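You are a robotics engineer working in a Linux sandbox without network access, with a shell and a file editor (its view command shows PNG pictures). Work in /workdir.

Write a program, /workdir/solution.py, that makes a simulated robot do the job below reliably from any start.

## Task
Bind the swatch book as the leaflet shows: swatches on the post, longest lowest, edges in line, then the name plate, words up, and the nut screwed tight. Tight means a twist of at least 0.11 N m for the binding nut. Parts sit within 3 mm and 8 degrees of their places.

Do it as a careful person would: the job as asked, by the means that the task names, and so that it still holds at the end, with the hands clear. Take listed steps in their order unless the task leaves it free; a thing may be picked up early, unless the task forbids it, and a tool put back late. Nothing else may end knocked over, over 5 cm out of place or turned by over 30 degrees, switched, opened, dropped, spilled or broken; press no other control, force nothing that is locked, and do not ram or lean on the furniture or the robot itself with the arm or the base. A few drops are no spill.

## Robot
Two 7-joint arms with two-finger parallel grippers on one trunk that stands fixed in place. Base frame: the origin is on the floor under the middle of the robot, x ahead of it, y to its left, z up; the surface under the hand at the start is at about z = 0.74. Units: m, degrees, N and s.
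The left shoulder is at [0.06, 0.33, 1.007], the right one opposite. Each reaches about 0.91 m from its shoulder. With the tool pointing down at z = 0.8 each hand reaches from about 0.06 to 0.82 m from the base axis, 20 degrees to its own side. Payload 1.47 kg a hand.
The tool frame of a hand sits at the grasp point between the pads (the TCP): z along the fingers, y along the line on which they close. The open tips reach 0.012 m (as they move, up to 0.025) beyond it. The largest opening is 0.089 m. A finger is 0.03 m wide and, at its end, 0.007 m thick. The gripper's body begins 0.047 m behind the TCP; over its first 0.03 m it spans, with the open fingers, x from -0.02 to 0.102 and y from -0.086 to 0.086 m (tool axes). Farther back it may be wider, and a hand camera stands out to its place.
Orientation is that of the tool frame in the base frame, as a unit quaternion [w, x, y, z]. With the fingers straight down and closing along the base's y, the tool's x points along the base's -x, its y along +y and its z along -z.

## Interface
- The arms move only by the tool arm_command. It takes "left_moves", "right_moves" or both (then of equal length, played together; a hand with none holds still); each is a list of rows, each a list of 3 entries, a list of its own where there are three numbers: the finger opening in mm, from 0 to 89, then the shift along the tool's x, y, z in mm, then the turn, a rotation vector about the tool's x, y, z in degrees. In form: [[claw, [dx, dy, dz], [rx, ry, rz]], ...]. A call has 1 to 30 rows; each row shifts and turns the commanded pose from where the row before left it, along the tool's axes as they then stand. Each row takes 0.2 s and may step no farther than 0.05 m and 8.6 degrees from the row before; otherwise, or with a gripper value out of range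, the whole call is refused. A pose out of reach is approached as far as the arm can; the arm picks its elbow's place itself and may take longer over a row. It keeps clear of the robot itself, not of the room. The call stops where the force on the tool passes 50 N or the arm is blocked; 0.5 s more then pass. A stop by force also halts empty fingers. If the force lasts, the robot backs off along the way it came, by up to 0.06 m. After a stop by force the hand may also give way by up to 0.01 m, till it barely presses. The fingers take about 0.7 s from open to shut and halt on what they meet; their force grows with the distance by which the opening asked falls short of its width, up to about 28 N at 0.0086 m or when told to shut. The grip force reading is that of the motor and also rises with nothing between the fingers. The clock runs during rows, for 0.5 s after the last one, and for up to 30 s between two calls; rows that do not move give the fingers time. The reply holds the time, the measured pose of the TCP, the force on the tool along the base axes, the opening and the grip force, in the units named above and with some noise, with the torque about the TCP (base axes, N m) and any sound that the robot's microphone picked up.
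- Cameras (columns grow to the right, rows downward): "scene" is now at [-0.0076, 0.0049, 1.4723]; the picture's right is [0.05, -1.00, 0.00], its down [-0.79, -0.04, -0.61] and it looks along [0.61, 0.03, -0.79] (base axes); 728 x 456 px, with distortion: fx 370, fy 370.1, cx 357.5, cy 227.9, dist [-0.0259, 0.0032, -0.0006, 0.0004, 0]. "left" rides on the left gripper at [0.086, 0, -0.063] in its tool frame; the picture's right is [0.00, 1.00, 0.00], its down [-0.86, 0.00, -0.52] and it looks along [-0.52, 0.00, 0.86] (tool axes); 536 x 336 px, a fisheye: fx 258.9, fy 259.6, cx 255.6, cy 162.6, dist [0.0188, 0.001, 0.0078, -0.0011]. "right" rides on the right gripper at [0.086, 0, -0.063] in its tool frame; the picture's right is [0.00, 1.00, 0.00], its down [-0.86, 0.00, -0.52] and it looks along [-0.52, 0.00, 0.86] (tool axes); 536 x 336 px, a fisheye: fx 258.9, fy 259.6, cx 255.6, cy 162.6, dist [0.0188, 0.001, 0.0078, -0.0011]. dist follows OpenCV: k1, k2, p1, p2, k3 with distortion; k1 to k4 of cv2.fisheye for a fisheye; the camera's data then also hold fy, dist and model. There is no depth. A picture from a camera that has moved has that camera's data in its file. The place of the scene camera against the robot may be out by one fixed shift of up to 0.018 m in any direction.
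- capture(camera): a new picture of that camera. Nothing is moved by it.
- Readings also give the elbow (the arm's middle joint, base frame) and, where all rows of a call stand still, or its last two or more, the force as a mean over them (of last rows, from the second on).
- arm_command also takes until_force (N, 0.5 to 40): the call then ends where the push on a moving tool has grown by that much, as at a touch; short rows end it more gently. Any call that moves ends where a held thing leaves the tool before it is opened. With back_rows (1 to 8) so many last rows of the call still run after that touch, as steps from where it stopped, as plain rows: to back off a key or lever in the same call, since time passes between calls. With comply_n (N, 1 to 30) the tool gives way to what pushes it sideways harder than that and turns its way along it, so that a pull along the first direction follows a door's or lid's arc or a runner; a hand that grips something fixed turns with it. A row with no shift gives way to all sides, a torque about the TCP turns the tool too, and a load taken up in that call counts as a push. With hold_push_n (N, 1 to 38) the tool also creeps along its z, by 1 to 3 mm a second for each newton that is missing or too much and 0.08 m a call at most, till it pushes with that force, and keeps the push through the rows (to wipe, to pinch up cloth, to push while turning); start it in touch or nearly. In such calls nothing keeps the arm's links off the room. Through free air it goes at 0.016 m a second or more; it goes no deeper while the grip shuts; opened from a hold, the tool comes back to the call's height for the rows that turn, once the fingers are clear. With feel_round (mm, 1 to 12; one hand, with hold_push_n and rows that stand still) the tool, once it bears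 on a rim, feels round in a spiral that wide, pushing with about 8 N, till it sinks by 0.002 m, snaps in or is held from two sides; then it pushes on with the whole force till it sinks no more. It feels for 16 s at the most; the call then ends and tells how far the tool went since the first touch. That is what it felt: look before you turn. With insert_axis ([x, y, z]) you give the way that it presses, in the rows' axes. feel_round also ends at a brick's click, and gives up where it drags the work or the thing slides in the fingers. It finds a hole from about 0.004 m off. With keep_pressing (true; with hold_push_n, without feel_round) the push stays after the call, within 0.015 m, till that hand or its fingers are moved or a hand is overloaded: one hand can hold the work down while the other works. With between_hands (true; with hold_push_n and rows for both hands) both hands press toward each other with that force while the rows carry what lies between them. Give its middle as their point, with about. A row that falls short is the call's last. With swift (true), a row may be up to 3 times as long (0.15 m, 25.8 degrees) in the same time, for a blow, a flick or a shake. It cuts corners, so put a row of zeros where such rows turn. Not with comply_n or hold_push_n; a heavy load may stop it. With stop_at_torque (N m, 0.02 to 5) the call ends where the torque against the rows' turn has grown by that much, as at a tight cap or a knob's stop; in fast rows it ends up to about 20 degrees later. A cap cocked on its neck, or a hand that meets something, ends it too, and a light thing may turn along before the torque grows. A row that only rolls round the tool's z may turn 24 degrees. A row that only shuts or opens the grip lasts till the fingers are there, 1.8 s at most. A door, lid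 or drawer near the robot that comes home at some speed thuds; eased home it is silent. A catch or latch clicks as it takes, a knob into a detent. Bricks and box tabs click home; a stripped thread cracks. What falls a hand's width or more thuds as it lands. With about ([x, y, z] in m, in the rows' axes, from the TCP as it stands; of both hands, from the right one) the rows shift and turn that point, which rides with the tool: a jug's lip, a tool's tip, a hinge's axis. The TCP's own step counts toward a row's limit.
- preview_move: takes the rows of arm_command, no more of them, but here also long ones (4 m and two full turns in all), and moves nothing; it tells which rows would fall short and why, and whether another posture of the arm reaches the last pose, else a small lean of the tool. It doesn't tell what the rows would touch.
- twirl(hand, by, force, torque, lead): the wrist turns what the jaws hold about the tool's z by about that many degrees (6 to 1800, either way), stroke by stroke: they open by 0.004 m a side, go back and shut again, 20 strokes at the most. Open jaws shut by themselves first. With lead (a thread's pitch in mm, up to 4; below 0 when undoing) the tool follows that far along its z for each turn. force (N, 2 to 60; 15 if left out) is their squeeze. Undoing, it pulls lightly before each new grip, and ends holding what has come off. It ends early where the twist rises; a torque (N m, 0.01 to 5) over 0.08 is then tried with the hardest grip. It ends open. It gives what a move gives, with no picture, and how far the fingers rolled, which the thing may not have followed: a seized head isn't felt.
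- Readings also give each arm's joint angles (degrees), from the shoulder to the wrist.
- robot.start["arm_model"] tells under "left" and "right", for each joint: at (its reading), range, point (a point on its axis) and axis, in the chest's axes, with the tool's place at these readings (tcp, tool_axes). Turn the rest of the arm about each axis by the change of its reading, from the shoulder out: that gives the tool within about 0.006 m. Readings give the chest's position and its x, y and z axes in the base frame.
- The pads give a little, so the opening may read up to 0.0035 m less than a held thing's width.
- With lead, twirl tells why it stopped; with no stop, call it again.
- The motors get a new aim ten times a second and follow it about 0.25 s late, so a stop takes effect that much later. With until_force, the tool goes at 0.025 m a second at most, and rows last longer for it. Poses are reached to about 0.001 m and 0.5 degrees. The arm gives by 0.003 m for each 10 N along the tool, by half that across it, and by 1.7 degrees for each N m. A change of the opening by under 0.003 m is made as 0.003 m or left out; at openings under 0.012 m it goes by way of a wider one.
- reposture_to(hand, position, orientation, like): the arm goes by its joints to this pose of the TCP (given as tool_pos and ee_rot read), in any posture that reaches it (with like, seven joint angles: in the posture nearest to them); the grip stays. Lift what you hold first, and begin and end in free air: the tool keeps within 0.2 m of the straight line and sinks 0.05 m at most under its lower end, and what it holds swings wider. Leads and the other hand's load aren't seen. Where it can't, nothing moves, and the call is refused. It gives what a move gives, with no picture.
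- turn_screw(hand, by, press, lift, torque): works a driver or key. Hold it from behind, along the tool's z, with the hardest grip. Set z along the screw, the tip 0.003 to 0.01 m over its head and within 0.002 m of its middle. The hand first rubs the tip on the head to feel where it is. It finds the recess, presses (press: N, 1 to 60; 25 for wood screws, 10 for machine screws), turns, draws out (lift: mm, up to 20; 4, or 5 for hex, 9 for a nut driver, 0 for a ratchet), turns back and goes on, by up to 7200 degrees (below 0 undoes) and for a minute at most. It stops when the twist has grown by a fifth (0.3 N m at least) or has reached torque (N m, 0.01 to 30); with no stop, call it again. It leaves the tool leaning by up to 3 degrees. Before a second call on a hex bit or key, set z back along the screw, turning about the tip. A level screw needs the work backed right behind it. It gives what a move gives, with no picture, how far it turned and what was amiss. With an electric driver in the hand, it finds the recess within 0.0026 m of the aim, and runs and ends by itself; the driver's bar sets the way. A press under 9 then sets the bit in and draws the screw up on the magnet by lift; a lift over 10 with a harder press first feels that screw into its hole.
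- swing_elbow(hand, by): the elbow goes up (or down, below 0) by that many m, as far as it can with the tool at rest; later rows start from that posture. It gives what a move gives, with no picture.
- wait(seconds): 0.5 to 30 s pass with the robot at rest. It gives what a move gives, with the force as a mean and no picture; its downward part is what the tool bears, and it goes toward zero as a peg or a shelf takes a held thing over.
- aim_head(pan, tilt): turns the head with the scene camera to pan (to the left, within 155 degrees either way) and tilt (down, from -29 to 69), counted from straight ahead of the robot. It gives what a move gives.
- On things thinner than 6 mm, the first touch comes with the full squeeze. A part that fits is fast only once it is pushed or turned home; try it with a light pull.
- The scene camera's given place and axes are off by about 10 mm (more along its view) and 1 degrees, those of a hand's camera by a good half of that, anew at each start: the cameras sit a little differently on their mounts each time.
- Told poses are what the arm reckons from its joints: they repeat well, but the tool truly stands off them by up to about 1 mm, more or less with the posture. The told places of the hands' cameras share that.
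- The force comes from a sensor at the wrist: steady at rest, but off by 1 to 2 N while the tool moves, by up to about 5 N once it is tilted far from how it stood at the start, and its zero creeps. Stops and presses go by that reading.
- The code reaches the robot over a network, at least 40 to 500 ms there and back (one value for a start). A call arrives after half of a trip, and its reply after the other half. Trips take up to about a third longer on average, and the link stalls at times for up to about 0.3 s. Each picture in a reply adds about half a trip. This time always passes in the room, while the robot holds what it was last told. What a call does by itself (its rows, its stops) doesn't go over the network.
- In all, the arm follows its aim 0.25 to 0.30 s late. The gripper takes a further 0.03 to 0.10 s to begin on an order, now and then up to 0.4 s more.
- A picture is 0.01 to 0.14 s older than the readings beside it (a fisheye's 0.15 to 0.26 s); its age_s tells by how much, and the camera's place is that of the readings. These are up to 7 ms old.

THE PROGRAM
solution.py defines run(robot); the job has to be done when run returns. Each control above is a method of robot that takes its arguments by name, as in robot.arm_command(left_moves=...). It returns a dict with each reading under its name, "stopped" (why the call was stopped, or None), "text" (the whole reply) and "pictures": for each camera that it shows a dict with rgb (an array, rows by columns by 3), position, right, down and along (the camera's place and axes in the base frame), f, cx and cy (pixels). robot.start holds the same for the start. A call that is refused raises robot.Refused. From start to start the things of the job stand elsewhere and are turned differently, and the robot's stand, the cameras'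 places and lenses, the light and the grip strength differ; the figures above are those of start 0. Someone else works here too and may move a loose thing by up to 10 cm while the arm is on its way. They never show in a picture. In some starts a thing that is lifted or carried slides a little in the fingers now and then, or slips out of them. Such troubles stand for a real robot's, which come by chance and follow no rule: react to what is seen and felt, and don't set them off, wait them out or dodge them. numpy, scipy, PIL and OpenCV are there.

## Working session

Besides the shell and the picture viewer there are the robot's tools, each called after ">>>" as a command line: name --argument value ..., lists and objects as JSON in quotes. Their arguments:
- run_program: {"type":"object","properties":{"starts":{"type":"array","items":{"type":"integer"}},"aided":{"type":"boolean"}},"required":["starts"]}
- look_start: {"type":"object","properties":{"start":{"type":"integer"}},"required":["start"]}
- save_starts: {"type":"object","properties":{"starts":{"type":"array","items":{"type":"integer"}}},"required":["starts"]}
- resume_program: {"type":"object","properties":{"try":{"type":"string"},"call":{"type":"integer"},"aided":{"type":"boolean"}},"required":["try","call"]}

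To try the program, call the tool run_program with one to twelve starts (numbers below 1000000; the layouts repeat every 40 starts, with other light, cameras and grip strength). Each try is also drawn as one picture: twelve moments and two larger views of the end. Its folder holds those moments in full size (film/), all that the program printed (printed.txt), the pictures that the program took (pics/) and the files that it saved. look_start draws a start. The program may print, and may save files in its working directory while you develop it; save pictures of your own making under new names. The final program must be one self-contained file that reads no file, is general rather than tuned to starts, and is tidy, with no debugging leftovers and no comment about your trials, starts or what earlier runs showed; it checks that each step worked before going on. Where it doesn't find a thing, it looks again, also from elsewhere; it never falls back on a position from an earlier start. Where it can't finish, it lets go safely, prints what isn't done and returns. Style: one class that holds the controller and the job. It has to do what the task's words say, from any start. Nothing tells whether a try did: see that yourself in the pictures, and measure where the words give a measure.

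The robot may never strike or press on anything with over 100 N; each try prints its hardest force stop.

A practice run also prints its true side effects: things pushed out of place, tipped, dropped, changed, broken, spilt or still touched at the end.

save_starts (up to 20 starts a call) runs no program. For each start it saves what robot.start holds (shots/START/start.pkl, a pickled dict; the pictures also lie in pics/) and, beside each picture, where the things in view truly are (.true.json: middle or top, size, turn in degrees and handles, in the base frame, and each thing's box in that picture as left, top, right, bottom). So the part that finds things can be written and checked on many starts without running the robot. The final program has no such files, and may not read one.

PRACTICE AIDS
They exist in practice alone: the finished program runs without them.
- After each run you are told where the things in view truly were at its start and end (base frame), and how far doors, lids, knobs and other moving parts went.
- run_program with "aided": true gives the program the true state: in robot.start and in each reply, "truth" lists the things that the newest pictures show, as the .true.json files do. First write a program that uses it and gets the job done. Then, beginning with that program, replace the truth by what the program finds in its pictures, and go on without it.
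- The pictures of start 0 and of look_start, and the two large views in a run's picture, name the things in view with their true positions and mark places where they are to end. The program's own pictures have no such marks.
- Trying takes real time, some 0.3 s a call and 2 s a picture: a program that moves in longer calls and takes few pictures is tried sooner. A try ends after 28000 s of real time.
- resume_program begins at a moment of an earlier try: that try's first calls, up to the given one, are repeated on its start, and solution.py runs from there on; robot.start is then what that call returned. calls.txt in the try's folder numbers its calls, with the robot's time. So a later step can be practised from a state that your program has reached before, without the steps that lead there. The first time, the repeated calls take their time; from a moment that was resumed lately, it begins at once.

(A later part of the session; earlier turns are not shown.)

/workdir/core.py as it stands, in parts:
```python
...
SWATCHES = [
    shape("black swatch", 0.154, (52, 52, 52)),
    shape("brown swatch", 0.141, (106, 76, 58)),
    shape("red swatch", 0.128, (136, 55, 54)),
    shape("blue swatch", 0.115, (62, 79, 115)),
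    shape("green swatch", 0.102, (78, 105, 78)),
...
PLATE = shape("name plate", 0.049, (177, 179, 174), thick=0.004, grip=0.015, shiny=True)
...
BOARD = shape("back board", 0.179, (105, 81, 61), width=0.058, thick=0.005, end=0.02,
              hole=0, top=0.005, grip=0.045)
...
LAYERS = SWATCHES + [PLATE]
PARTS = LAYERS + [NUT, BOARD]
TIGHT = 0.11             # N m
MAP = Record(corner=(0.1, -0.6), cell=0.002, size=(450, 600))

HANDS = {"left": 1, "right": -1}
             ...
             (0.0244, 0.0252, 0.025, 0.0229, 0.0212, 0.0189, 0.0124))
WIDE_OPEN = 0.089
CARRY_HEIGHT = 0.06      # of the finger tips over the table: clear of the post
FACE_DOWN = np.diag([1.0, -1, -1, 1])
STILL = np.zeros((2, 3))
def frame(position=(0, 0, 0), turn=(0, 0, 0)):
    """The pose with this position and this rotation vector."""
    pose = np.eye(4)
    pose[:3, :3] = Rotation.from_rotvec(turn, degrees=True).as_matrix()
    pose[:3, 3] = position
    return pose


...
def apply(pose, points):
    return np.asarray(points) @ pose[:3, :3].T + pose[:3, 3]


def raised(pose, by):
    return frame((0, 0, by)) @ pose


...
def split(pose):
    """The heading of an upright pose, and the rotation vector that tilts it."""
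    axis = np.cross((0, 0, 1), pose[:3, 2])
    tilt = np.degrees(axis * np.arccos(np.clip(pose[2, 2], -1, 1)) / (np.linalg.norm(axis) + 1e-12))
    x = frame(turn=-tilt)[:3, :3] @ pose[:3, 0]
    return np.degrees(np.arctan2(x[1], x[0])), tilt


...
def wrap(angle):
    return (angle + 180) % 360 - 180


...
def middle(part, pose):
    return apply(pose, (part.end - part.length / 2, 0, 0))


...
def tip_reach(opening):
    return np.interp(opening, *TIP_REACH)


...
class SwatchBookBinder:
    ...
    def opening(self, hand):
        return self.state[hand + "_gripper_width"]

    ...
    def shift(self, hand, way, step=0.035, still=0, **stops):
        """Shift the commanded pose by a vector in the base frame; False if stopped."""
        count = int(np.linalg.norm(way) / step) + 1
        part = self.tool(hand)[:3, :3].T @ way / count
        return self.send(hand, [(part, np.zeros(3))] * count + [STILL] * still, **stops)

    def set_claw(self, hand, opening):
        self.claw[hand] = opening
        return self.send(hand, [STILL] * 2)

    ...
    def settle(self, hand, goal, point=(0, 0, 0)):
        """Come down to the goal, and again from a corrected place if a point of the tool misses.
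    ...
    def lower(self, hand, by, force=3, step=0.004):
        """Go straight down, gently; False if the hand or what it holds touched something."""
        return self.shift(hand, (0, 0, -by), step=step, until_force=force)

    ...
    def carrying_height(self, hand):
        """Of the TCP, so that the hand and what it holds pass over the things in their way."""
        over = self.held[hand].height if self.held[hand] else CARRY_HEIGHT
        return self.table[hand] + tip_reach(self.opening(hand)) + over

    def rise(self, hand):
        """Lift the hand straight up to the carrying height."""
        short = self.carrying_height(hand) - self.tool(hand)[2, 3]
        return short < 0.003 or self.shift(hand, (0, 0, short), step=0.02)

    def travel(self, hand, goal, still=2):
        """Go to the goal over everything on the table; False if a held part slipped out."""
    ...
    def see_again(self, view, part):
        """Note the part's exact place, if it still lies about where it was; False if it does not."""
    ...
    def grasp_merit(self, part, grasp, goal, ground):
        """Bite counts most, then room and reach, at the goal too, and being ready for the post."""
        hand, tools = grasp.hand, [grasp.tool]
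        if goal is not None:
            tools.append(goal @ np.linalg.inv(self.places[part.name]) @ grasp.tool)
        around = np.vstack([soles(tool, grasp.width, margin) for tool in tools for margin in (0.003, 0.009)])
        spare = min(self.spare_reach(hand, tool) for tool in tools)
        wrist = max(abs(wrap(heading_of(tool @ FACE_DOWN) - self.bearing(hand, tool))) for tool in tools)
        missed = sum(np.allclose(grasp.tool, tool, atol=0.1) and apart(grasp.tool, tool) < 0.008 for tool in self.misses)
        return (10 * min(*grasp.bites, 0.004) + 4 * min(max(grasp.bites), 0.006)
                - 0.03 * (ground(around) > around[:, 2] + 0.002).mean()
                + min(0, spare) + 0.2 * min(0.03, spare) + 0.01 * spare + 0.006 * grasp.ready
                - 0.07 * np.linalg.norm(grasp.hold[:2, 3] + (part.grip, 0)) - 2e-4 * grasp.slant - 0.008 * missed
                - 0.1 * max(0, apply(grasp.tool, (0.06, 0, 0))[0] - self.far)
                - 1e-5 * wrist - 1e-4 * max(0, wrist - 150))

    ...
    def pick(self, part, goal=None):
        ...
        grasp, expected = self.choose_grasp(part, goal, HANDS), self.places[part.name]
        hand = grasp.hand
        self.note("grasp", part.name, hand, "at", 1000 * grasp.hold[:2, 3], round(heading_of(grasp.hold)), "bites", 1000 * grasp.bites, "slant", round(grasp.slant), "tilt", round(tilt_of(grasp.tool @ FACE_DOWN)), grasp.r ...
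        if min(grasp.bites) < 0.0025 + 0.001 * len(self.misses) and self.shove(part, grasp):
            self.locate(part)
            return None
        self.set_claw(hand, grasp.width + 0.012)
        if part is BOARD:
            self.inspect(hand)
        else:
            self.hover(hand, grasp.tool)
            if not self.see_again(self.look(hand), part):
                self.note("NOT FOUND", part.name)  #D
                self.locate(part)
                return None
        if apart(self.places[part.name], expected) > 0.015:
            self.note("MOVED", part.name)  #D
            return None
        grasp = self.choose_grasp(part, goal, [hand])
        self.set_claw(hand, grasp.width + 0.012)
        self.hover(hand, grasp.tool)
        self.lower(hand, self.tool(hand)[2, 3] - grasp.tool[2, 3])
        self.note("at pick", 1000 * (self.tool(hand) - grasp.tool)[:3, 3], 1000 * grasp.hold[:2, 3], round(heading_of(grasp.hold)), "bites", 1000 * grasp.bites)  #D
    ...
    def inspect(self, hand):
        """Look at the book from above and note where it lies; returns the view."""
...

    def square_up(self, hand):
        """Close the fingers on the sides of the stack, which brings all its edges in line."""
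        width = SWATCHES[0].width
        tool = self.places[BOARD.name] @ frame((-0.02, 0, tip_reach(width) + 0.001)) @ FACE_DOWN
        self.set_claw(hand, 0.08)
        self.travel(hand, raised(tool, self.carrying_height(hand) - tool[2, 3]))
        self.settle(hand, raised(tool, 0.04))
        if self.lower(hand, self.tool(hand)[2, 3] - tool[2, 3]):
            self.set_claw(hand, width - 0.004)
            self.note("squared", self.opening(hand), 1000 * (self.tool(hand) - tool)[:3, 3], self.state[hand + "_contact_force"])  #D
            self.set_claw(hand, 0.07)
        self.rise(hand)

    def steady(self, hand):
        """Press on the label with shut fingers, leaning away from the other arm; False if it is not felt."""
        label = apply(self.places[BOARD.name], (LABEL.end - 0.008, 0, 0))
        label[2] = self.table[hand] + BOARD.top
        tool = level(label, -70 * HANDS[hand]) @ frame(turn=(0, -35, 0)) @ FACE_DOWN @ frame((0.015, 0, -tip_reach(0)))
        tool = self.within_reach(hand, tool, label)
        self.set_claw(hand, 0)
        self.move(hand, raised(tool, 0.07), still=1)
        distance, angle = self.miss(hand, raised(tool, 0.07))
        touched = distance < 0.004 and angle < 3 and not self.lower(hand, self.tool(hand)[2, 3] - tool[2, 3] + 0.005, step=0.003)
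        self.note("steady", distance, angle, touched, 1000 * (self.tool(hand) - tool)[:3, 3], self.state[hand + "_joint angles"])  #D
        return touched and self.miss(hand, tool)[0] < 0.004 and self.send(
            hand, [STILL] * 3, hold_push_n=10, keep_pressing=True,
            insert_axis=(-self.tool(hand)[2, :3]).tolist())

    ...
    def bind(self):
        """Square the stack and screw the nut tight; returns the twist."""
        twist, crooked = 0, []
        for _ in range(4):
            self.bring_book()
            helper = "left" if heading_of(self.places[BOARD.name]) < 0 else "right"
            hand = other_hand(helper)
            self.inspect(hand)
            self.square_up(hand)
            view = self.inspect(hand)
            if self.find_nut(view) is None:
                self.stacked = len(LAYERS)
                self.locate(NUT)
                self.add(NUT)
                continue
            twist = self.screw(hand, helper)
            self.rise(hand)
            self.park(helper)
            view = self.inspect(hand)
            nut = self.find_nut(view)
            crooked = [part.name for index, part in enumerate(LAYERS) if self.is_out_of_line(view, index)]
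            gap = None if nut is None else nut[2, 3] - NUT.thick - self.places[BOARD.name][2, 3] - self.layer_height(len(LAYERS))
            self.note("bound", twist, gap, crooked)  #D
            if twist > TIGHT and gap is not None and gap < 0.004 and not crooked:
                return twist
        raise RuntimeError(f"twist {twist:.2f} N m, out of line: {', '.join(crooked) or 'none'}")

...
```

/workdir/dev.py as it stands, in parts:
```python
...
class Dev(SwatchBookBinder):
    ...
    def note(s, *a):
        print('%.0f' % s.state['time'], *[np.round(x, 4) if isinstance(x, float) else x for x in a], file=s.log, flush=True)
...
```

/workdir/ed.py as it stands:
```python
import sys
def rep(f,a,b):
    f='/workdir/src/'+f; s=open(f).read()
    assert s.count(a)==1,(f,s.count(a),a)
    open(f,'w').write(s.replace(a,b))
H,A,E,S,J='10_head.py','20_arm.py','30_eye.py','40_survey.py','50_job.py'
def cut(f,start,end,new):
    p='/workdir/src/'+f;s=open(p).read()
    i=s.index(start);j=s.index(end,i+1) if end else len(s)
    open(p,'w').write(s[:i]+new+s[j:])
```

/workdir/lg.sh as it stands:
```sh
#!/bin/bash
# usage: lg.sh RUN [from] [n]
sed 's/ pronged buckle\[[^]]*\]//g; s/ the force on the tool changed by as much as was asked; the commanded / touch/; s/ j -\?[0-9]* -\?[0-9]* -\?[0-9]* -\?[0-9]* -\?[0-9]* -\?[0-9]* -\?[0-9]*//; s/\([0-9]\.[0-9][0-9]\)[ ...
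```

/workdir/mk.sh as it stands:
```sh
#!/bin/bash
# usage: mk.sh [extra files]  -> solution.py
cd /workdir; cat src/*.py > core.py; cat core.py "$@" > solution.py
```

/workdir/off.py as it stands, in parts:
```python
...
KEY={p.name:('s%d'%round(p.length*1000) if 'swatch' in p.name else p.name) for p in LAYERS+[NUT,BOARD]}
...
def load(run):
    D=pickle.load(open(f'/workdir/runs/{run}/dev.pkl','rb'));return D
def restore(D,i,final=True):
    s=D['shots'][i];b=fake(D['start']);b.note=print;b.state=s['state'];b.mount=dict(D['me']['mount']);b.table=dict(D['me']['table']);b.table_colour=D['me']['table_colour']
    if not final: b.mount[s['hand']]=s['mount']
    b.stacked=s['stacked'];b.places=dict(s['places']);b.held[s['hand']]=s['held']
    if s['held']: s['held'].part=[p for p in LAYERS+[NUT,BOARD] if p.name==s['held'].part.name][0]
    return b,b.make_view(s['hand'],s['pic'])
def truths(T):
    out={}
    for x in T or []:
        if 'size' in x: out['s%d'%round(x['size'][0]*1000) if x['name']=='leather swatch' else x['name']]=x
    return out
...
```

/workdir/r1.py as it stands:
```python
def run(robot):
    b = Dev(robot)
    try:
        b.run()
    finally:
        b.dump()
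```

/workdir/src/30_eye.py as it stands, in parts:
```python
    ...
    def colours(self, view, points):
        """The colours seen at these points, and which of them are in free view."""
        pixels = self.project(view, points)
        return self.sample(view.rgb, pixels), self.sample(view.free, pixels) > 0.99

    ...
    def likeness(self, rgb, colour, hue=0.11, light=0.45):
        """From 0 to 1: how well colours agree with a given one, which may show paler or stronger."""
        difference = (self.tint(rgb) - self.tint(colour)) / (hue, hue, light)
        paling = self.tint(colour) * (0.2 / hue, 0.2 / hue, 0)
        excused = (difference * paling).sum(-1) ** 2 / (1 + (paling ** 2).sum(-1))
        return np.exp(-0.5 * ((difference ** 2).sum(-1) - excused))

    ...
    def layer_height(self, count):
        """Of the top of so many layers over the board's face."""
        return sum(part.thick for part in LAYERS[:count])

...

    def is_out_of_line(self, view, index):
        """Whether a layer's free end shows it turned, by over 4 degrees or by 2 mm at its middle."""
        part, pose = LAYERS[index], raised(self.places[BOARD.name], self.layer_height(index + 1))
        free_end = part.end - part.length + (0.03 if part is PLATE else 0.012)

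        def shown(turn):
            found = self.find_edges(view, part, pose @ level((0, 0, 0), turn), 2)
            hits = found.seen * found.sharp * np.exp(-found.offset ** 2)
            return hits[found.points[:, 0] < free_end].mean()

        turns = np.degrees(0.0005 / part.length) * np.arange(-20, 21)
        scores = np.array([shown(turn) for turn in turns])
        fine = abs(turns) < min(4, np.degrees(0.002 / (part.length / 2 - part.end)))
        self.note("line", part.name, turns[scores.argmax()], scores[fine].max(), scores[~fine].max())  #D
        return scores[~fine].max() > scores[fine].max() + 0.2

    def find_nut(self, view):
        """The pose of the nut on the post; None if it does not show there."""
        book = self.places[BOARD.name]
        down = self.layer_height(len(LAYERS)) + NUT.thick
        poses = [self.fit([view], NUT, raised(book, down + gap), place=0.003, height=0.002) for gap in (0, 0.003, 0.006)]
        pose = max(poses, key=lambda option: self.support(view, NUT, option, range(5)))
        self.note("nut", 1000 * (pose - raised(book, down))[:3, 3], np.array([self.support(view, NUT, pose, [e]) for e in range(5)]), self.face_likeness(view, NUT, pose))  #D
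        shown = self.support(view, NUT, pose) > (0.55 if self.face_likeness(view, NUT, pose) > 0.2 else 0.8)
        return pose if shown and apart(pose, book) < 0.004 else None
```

```bash
cd /workdir && cat > e1.py <<'EOF'
from ed import *
cut(E,'    def is_out_of_line(self, view, index):','    def find_nut(self, view):','''    def is_out_of_line(self, view, index):
        """Whether the colour of a layer's free end lies aside, by over 4 degrees or 2 mm at its middle."""
        part, pose = LAYERS[index], raised(self.places[BOARD.name], self.layer_height(index + 1))
        radius = part.length - part.end - (0.004 if part is PLATE else 0.007)
        rgb = self.colours(view, apply(pose, [(-radius, y, 0) for y in np.linspace(-0.045, 0.045, 91)]))[0]
        own = self.likeness(rgb, np.median(rgb[35:56], axis=0), hue=0.07, light=0.3)
        scores = np.convolve(own, [-1] * 6 + [1] * 49 + [-1] * 6, "valid")
        fine = abs(np.linspace(-0.015, 0.015, 31)) < radius * min(np.radians(4), 0.002 / (part.length / 2 - part.end))
        self.note("line", part.name, scores.argmax() - 15, scores[fine].max(), scores[~fine].max())  #D
        return scores[~fine].max() > scores[fine].max() + 1

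''')
EOF
python3 e1.py && ./mk.sh; cat > t_line.py <<'EOF'
from off import *
runs=[f.split('/')[1] for f in sorted(glob.glob('runs/0[23]*/dev.pkl')) if f.split('/')[1][:3] in ('028','031','032','033','034','035')] if len(sys.argv)<2 else sys.argv[1:]
for run in runs:
    D=load(run)
    for i,s in enumerate(D['shots']):
        if 'inspect' not in s['tag'] or s['stacked']<9: continue
        b,v=restore(D,i);b.note=lambda *a:0
        T=truths(s['truth']);b.see_again(v,BOARD);o=[];out=[]
        b.note=lambda *a:o.append(a);bad=False
        for k,p in enumerate(LAYERS):
            r=b.is_out_of_line(v,k)
            if KEY[p.name] not in T: out.append('?');continue
            t=np.radians(wrap(T[KEY[p.name]]['yaw']-T['back board']['yaw']))*-(p.length-p.end-.007)*1000
            out.append('%d/%.0f%s'%(o[-1][2],t,'*' if r else ''));bad|=r or abs(o[-1][2]-t)>3
        if bad: print(run,i,' '.join(out))
EOF
export OMP_NUM_THREADS=1 OPENBLAS_NUM_THREADS=1; time python3 t_line.py
```

```text
031_start2 94 -1/-0 -2/-0 1/2 -2/-0 0/-0 11/13* -2/-1 -2/-2 -1/0
031_start8 91 -4/-5 1/-2 -3/-4 -1/-2 0/-0 -1/-1 -1/-1 -2/-2 0/0
032_start52 44 -2/-0 12/12* 0/-0 -1/-0 -1/-0 0/-0 -1/-1 0/-1 0/-0
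032_start52 45 -2/-0 11/12* -1/-0 -2/-0 -1/-0 -1/-0 -2/-1 -2/-1 -1/-0
032_start53 47 -1/-0 -1/2 0/2 -1/-0 -1/-0 -1/1 -1/1 0/1 -1/0
real	0m26.560s
user	0m26.237s
sys	0m0.284s
```

```bash
cd /workdir && cat > e1.py <<'EOF'
from ed import *
cut(E,'    def is_out_of_line(self, view, index):','    def find_nut(self, view):','''    def crooked_layers(self, view, share):
        """The names of the layers whose free end lies aside by over this share of what is allowed."""
        names = []
        for index, part in enumerate(LAYERS):
            pose = raised(self.places[BOARD.name], self.layer_height(index + 1))
            radius = part.length - part.end - (0.004 if part is PLATE else 0.007)
            allowed = radius * min(np.radians(ALLOWED.turn), ALLOWED.shift / (part.length / 2 - part.end))
            rgb = self.colours(view, apply(pose, [(-radius, y, 0) for y in np.linspace(-0.045, 0.045, 91)]))[0]
            own = self.likeness(rgb, np.median(rgb[35:56], axis=0), hue=0.07, light=0.3)
            scores = np.convolve(own, [-1] * 6 + [1] * 49 + [-1] * 6, "valid")      # by the mm
            fine = abs(np.linspace(-0.015, 0.015, 31)) < share * allowed + 0.0005
            self.note("line", part.name, scores.argmax() - 15, scores[fine].max(), scores[~fine].max())  #D
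            if scores[~fine].max() > scores[fine].max() + 0.5:
                names.append(part.name)
        return names

''')
rep(H,'''TIGHT = 0.11             # N m
''','''TIGHT = 0.11             # N m
ALLOWED = Record(shift=0.003, turn=8)
''')
cut(J,'    def square_up(self, hand):','    def steady(self, hand):','''    def square_up(self, hand):
        """Close the fingers on the sides of the stack, down on the board, which brings its edges in line."""
        width = SWATCHES[0].width
        tool = self.places[BOARD.name] @ frame((-0.02, 0, tip_reach(width) - 0.0003)) @ FACE_DOWN
        self.set_claw(hand, 0.08)
        self.travel(hand, raised(tool, self.carrying_height(hand) - tool[2, 3]))
        self.settle(hand, raised(tool, 0.04))
        if self.lower(hand, self.tool(hand)[2, 3] - tool[2, 3]):
            for _ in range(3):
                self.set_claw(hand, width - 0.004)
                on_board = self.opening(hand) > width + 0.003
                self.note("squared", self.opening(hand), 1000 * (self.tool(hand) - tool)[:3, 3], self.state[hand + "_contact_force"])  #D
                self.set_claw(hand, 0.07)
                if not on_board:
                    break
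                self.shift(hand, (0, 0, 0.0012), still=1)
        self.rise(hand)

''')
cut(J,'''            self.inspect(hand)
            self.square_up(hand)
''','''            if self.find_nut(view) is None:''','''            self.inspect(hand)
            for _ in range(3):
                self.square_up(hand)
                view = self.inspect(hand)
                if not self.crooked_layers(view, 0.4):
                    break
''')
rep(J,"crooked = [part.name for index, part in enumerate(LAYERS) if self.is_out_of_line(view, index)]","crooked = self.crooked_layers(view, 0.9)")
rep(J,"- 0.1 * max(0, apply(grasp.tool, (0.06, 0, 0))[0] - self.far)","- 0.1 * max(0, apply(grasp.tool, CAMERA_TIP)[0] - self.far)")
rep(H,'''WIDE_OPEN = 0.089
''','''WIDE_OPEN = 0.089
CAMERA_TIP = (0.102, 0, -0.047)     # the hand's outermost point, in the tool frame
''')
EOF
python3 e1.py && ./mk.sh; cat > t_line.py <<'EOF'
from off import *
runs=[f.split('/')[1] for f in sorted(glob.glob('runs/0[23]*/dev.pkl')) if f.split('/')[1][:3] in ('028','031','032','033','034','035')] if len(sys.argv)<2 else sys.argv[1:]
n=0
for run in runs:
    D=load(run)
    for i,s in enumerate(D['shots']):
        if 'inspect' not in s['tag'] or s['stacked']<9: continue
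        b,v=restore(D,i);b.note=lambda *a:0
        T=truths(s['truth']);b.see_again(v,BOARD);o=[];out=[]
        b.note=lambda *a:o.append(a);bad=False;n+=1
        R=b.crooked_layers(v,0.4);R2=b.crooked_layers(v,0.9)
        for k,p in enumerate(LAYERS):
            r=p.name in R
            if KEY[p.name] not in T: out.append('?');continue
            t=np.radians(wrap(T[KEY[p.name]]['yaw']-T['back board']['yaw']))*-(p.length-p.end-.007)*1000
            out.append('%d/%.0f%s'%(o[k][2],t,'*'*(r+(p.name in R2))));bad|=r or abs(o[k][2]-t)>3.5
        if bad: print(run,i,' '.join(out))
print(n)
EOF
export OMP_NUM_THREADS=1 OPENBLAS_NUM_THREADS=1; time python3 t_line.py; python3 t_grasp.py
```

```text
031_start2 94 -1/-0 -2/-0 1/2 -2/-0 0/-0 11/13** -2/-1 -2/-2 -1/0
032_start52 44 -2/-0 12/12** 0/-0 -1/-0 -1/-0 0/-0 -1/-1 0/-1 0/-0
032_start52 45 -2/-0 11/12** -1/-0 -2/-0 -1/-0 -1/-0 -2/-1 -2/-1 -1/-0
032_start52 46 -5/-7* 0/-0 -1/-2 -1/-0 -1/-0 -1/-0 0/-0 0/-0 0/-0
032_start52 48 -5/-7* 0/-2 -1/-2 -1/-2 0/-1 0/-1 1/-0 1/-0 1/-0
64
0 t0 | nut r g-0 t45 b10.7 s0 ;; 1 t30 r g45 t0 b5.8 s0 h6 | nut r g-0 t0 b10.7 s0 ;; 2 t20 l g45 t180 b5.8 s0 h6 | nut l g-0 t-15 b10.7 s1 ;; 3 t0 l g65 t0 b5.8 s0 h27 | nut l g-0 t45 b8.6 s0 | oran r g25 t0 b6.0 s6 ;; 4 t0 r g45 t0 b5.8 s0 h6 | nut l g-0 t120 b10.7 s0 ;; 5 t50 l g55 t180 b5.8 s0 h6 | nut r g-0 t90 b10.7 s0 | blue l g25 t0 b6.0 s2 | oran r g25 t0 b6.0 s6 ;; 6 t-20 | nut l g-0 t15 b10.7 s0 ;; 7 t-20 r g50 t0 b4.7 s1 h6 | nut r g-0 t180 b10.7 s0 ;; 8 t80 l g25 t180 b5.8 s0 h27 | nut l g-0 t60 b10.7 s0 | blue l g25 t0 b6.0 s3 ;; 9 t0 l g45 t180 b5.8 s0 h6 | nut l g-0 t60 b10.7 s0 ;; 10 t-10 r g45 t0 b5.8 s0 h6 | nut l g-0 t105 b10.7 s0 | blue l g25 t0 b6.0 s1 | oran r g25 t0 b6.0 s4 ;; 11 t10 r g45 t0 b5.8 s0 h6 | nut r g-0 t-90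 b10.7 s0 ;; 12 t-30 l g45 t180 b5.8 s0 h6 | nut r g-0 t45 b10.7 s0 ;; 13 t-40 l g45 t180 b5.8 s0 h6 | nut l g-0 t-60 b10.7 s0 ;; 14 t0 r g45 t0 b5.8 s0 h6 | nut r g-0 t-90 b10.7 s0 ;; 15 t-50 r g45 t180 b5.8 s0 h6 | nut l g-0 t-90 b8.6 s0 ;; 16 t30 r g60 t0 b5.8 s0 h6 | nut r g-0 t-15 b10.7 s0 ;; 17 t40 r g45 t180 b5.8 s0 h6 | nut r g-0 t150 b10.7 s0 ;; 18 t100 l g45 t180 b5.8 s0 h6 | nut l g-0 t165 b10.7 s0 ;; 19 t0 l g45 t180 b5.8 s0 h6 | nut l g-0 t-15 b10.7 s4 NR ;; 20 t0 | nut l g-0 t-105 b10.7 s0 ;; 21 t20 | nut r g-0 t60 b10.7 s0 ;; 22 t80 r g45 t180 b5.8 s0 h27 | nut l g-0 t105 b7.8 s11 NR ;; 23 t-10 r g45 t180 b5.8 s0 h6 | nut r g-0 t30 b10.7 s0 | blue l g15 t0 b6.0 s0 ;; 24 t20 | nut l g-0 t0 b10.7 s0 ;; 25 t-80 r g45 t0 b5.8 s0 h27 | nut r g-0 t105 b10.7 s0 ;; 26 t10 l g45 t180 b5.8 s0 h6 | nut l g-0 t180 b10.7 s0 ;; 27 t-10 r g45 t180 b5.8 s0 h6 | nut r g-0 t105 b10.7 s0 ;; 28 t-20 | nut l g-0 t-120 b10.7 s0 ;; 29 t-10 r g45 t180 b5.8 s0 h6 | nut r g-0 t75 b10.7 s0 ;; 30 t30 r g-10 t180 b5.8 s0 h27 | nut l g-0 t-60 b10.7 s0 ;; 31 t-20 l g45 t180 b5.8 s0 h6 | nut l g-0 t15 b10.7 s0 ;; 32 t-10 r g45 t180 b5.8 s0 h6 | nut r g-0 t-120 b7.0 s13 NR ;; 33 t0 l g35 t180 b5.8 s0 h6 | nut l g-0 t90 b10.7 s0 ;; 34 t0 | nut l g-0 t165 b10.7 s0 ;; 35 t0 l g45 t180 b5.8 s0 h6 | nut r g-0 t180 b7.7 s0 | blue l g25 t0 b5.8 s9 | oran r g20 t0 b6.0 s2 ;; 36 t-30 l g45 t0 b5.8 s0 h6 | nut l g-0 t0 b7.6 s13 NR | oran r g25 t0 b6.0 s2 ;; 37 t10 r g45 t180 b5.8 s0 h6 | nut r g-0 t180 b10.7 s0 ;; 38 t0 l g45 t180 b5.8 s0 h6 | nut l g-0 t-30 b10.7 s0 ;; 39 t10 r g45 t180 b5.8 s0 h6 | nut l g-0 t-15 b4.1 s8 NR ;; 
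real	0m28.318s
user	0m28.054s
sys	0m0.182s
```

```bash
cd /workdir && for r in runs/032_*; do echo $r $(grep "gripped binding" $r/dev.txt | tail -1 | cut -d' ' -f5,6) $(grep twists $r/dev.txt | tail -1); done; grep -n -A3 "twirl" runs/014_start0/solution.py runs/015_start0/solution.py | cut -c1-220; cat runs/014_start0/printed.txt | tail -12 | cut -c1-400;  tail -22 runs/015_start0/dev.txt | cut -c1-600
```

```text
runs/032_start41 0.0248 22.1
runs/032_start44 0.0248 21.9 847 twists [ 0. 0. 0.03 0.07 0.08 -0.02 0.05 0.18 0.17]
runs/032_start46 0.0244 24.2 844 twists [0. 0. 0.01 0.04 0.15 0.14 0.14 0.15 0.02 0.04 0.17 0.2 ]
runs/032_start47 0.025 17.1 944 twists [ 0. 0. 0.13 0.17 0.11 0.09 -0.05 0.19]
runs/032_start49 0.0248 17.2 830 twists [0. 0. 0.17 0.23]
runs/032_start50 0.0245 21.7 858 twists [ 0. 0. 0.07 0.09 0.11 0.12 0.24 0.12 -0.03 0. 0.24]
runs/032_start51 0.0248 16.9 814 twists [ 0. 0. -0.09 0.02 0.17 0.11 0.11 0.11 0.01 0.02 0.14 0.12 0.01 -0.01 0.06 0.09]
runs/032_start52 0.0248 16.3 698 twists [ 0. 0. 0.06 0.05 0.19 0.15 0.12 0.06 -0.02 0.16]
runs/032_start53 0.0248 16.7 701 twists [0. 0. 0.09 0.16 0.17]
runs/032_start54 0.0249 16.6 794 twists [ 0. 0. -0.04 0.13 0.23 0.23]
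runs/014_start0/solution.py:904:        b.state=robot.twirl(hand=hand,by=360,lead=1,force=10); b.note(b.state['text'][:600]); b.tr(hand,'twirl')
runs/014_start0/solution.py-905-    finally:
runs/014_start0/solution.py-906-        b.dump()
--
runs/015_start0/solution.py:906:            b.state=robot.twirl(hand=hand,by=720,lead=1,force=10); b.txt(); b.tr(hand,'twirl'); b.note(b.state[hand+'_joint angles'])
runs/015_start0/solution.py-907-    finally:
runs/015_start0/solution.py-908-        b.dump()
584 TEXT ["right joints allow a turn about the tool's z of: [200.0, -210.0]", 'the right tool went since the first touch: [-0.0004, -0.0007, -0.0051]', 'stopped in row 3 (right hand): it sank and bears again, or is held from two sides; the commanded pose is now the measured one'] stopped in row 3 (right hand): it sank and bears again, or is held from two sides; the commanded pose is now the measured one ['stopped', 'text', 'time', "right joints allow a turn about the tool's z of", 'the right tool went since the first touch', 'chest position', 'chest axes', 'head pan, tilt', 'stopped in row 3 (
624 TEXT ['fingers rolled: 720.0', 'strokes: 5'] None ['stopped', 'text', 'time', 'chest position', 'chest axes', 'head pan, tilt', 'fingers rolled', 'strokes', 'truth', 'pictures']
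624 twirl tcp [586.6 -42.8 805.8] hd -152 F [0.3, -0.7, -0.4] T [0.11, 0.05, 0.0] w 0.0377 [('board', [598, 26, 762], 81.0, 0), ('plate', [588, -35, 770], 81.0, 0), ('g nut', [587, -43, 783], 163.0, 0)]
624 [45.0, 37.4, -20.1, 94.2, 15.8, 51.5, 170.4]
674 TEXT ['fingers rolled: 720.0', 'strokes: 5'] None ['stopped', 'text', 'time', 'chest position', 'chest axes', 'head pan, tilt', 'fingers rolled', 'strokes', 'truth', 'pictures']
674 twirl tcp [586.8 -42.6 803.7] hd -152 F [0.1, -0.7, 0.0] T [0.11, 0.03, 0.0] w 0.0377 [('board', [613, 21, 762], 67.0, 0), ('plate', [589, -36, 771], 68.0, 0), ('g nut', [586, -44, 781], 163.0, 0)]
674 [47.7, 38.0, -23.2, 94.7, 18.3, 50.9, 169.4]
722 TEXT ['fingers rolled: 720.0', 'strokes: 5'] None ['stopped', 'text', 'time', 'chest position', 'chest axes', 'head pan, tilt', 'fingers rolled', 'strokes', 'truth', 'pictures']
722 twirl tcp [586.7 -41.6 801.5] hd -153 F [0.5, -0.4, 0.0] T [0.06, 0.08, 0.0] w 0.0377 [('board', [621, 18, 762], 60.0, 0), ('plate', [591, -35, 771], 60.0, 0), ('g nut', [586, -43, 779], 163.0, 0)]
722 [49.0, 38.6, -24.6, 94.5, 19.0, 50.9, 169.7]
770 TEXT ['fingers rolled: 720.0', 'strokes: 5'] None ['stopped', 'text', 'time', 'chest position', 'chest axes', 'head pan, tilt', 'fingers rolled', 'strokes', 'truth', 'pictures']
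770 twirl tcp [586.4 -41.2 801.3] hd -153 F [0.2, -0.7, -0.1] T [0.1, 0.03, 0.0] w 0.0377 [('board', [560, 23, 762], 112.0, 0), ('plate', [583, -34, 771], 112.0, 0), ('g nut', [586, -42, 779], 164.0, 0)]
770 [48.9, 38.8, -24.7, 94.2, 19.9, 51.4, 169.4]
770 end real 386.3286 cpu 0.6323
```

```bash
cd /workdir && ./mk.sh dev.py r1.py; python3 -c "import solution"; cat > sum.sh <<'EOF'
#!/bin/bash
for r in "$@"; do echo "== $r"; W=${W:-150} /workdir/lg.sh $r 0 9999 | grep "left the tool\|SHOVE\|NOT \|MISSED\|MOVED\|FAILED\|TEXT\|bound\|twists\|squared" | sed 's/; the commanded pose is now the measured//' | head -${N:-22}; done
EOF
chmod +x sum.sh
```

```text
(no output)
```

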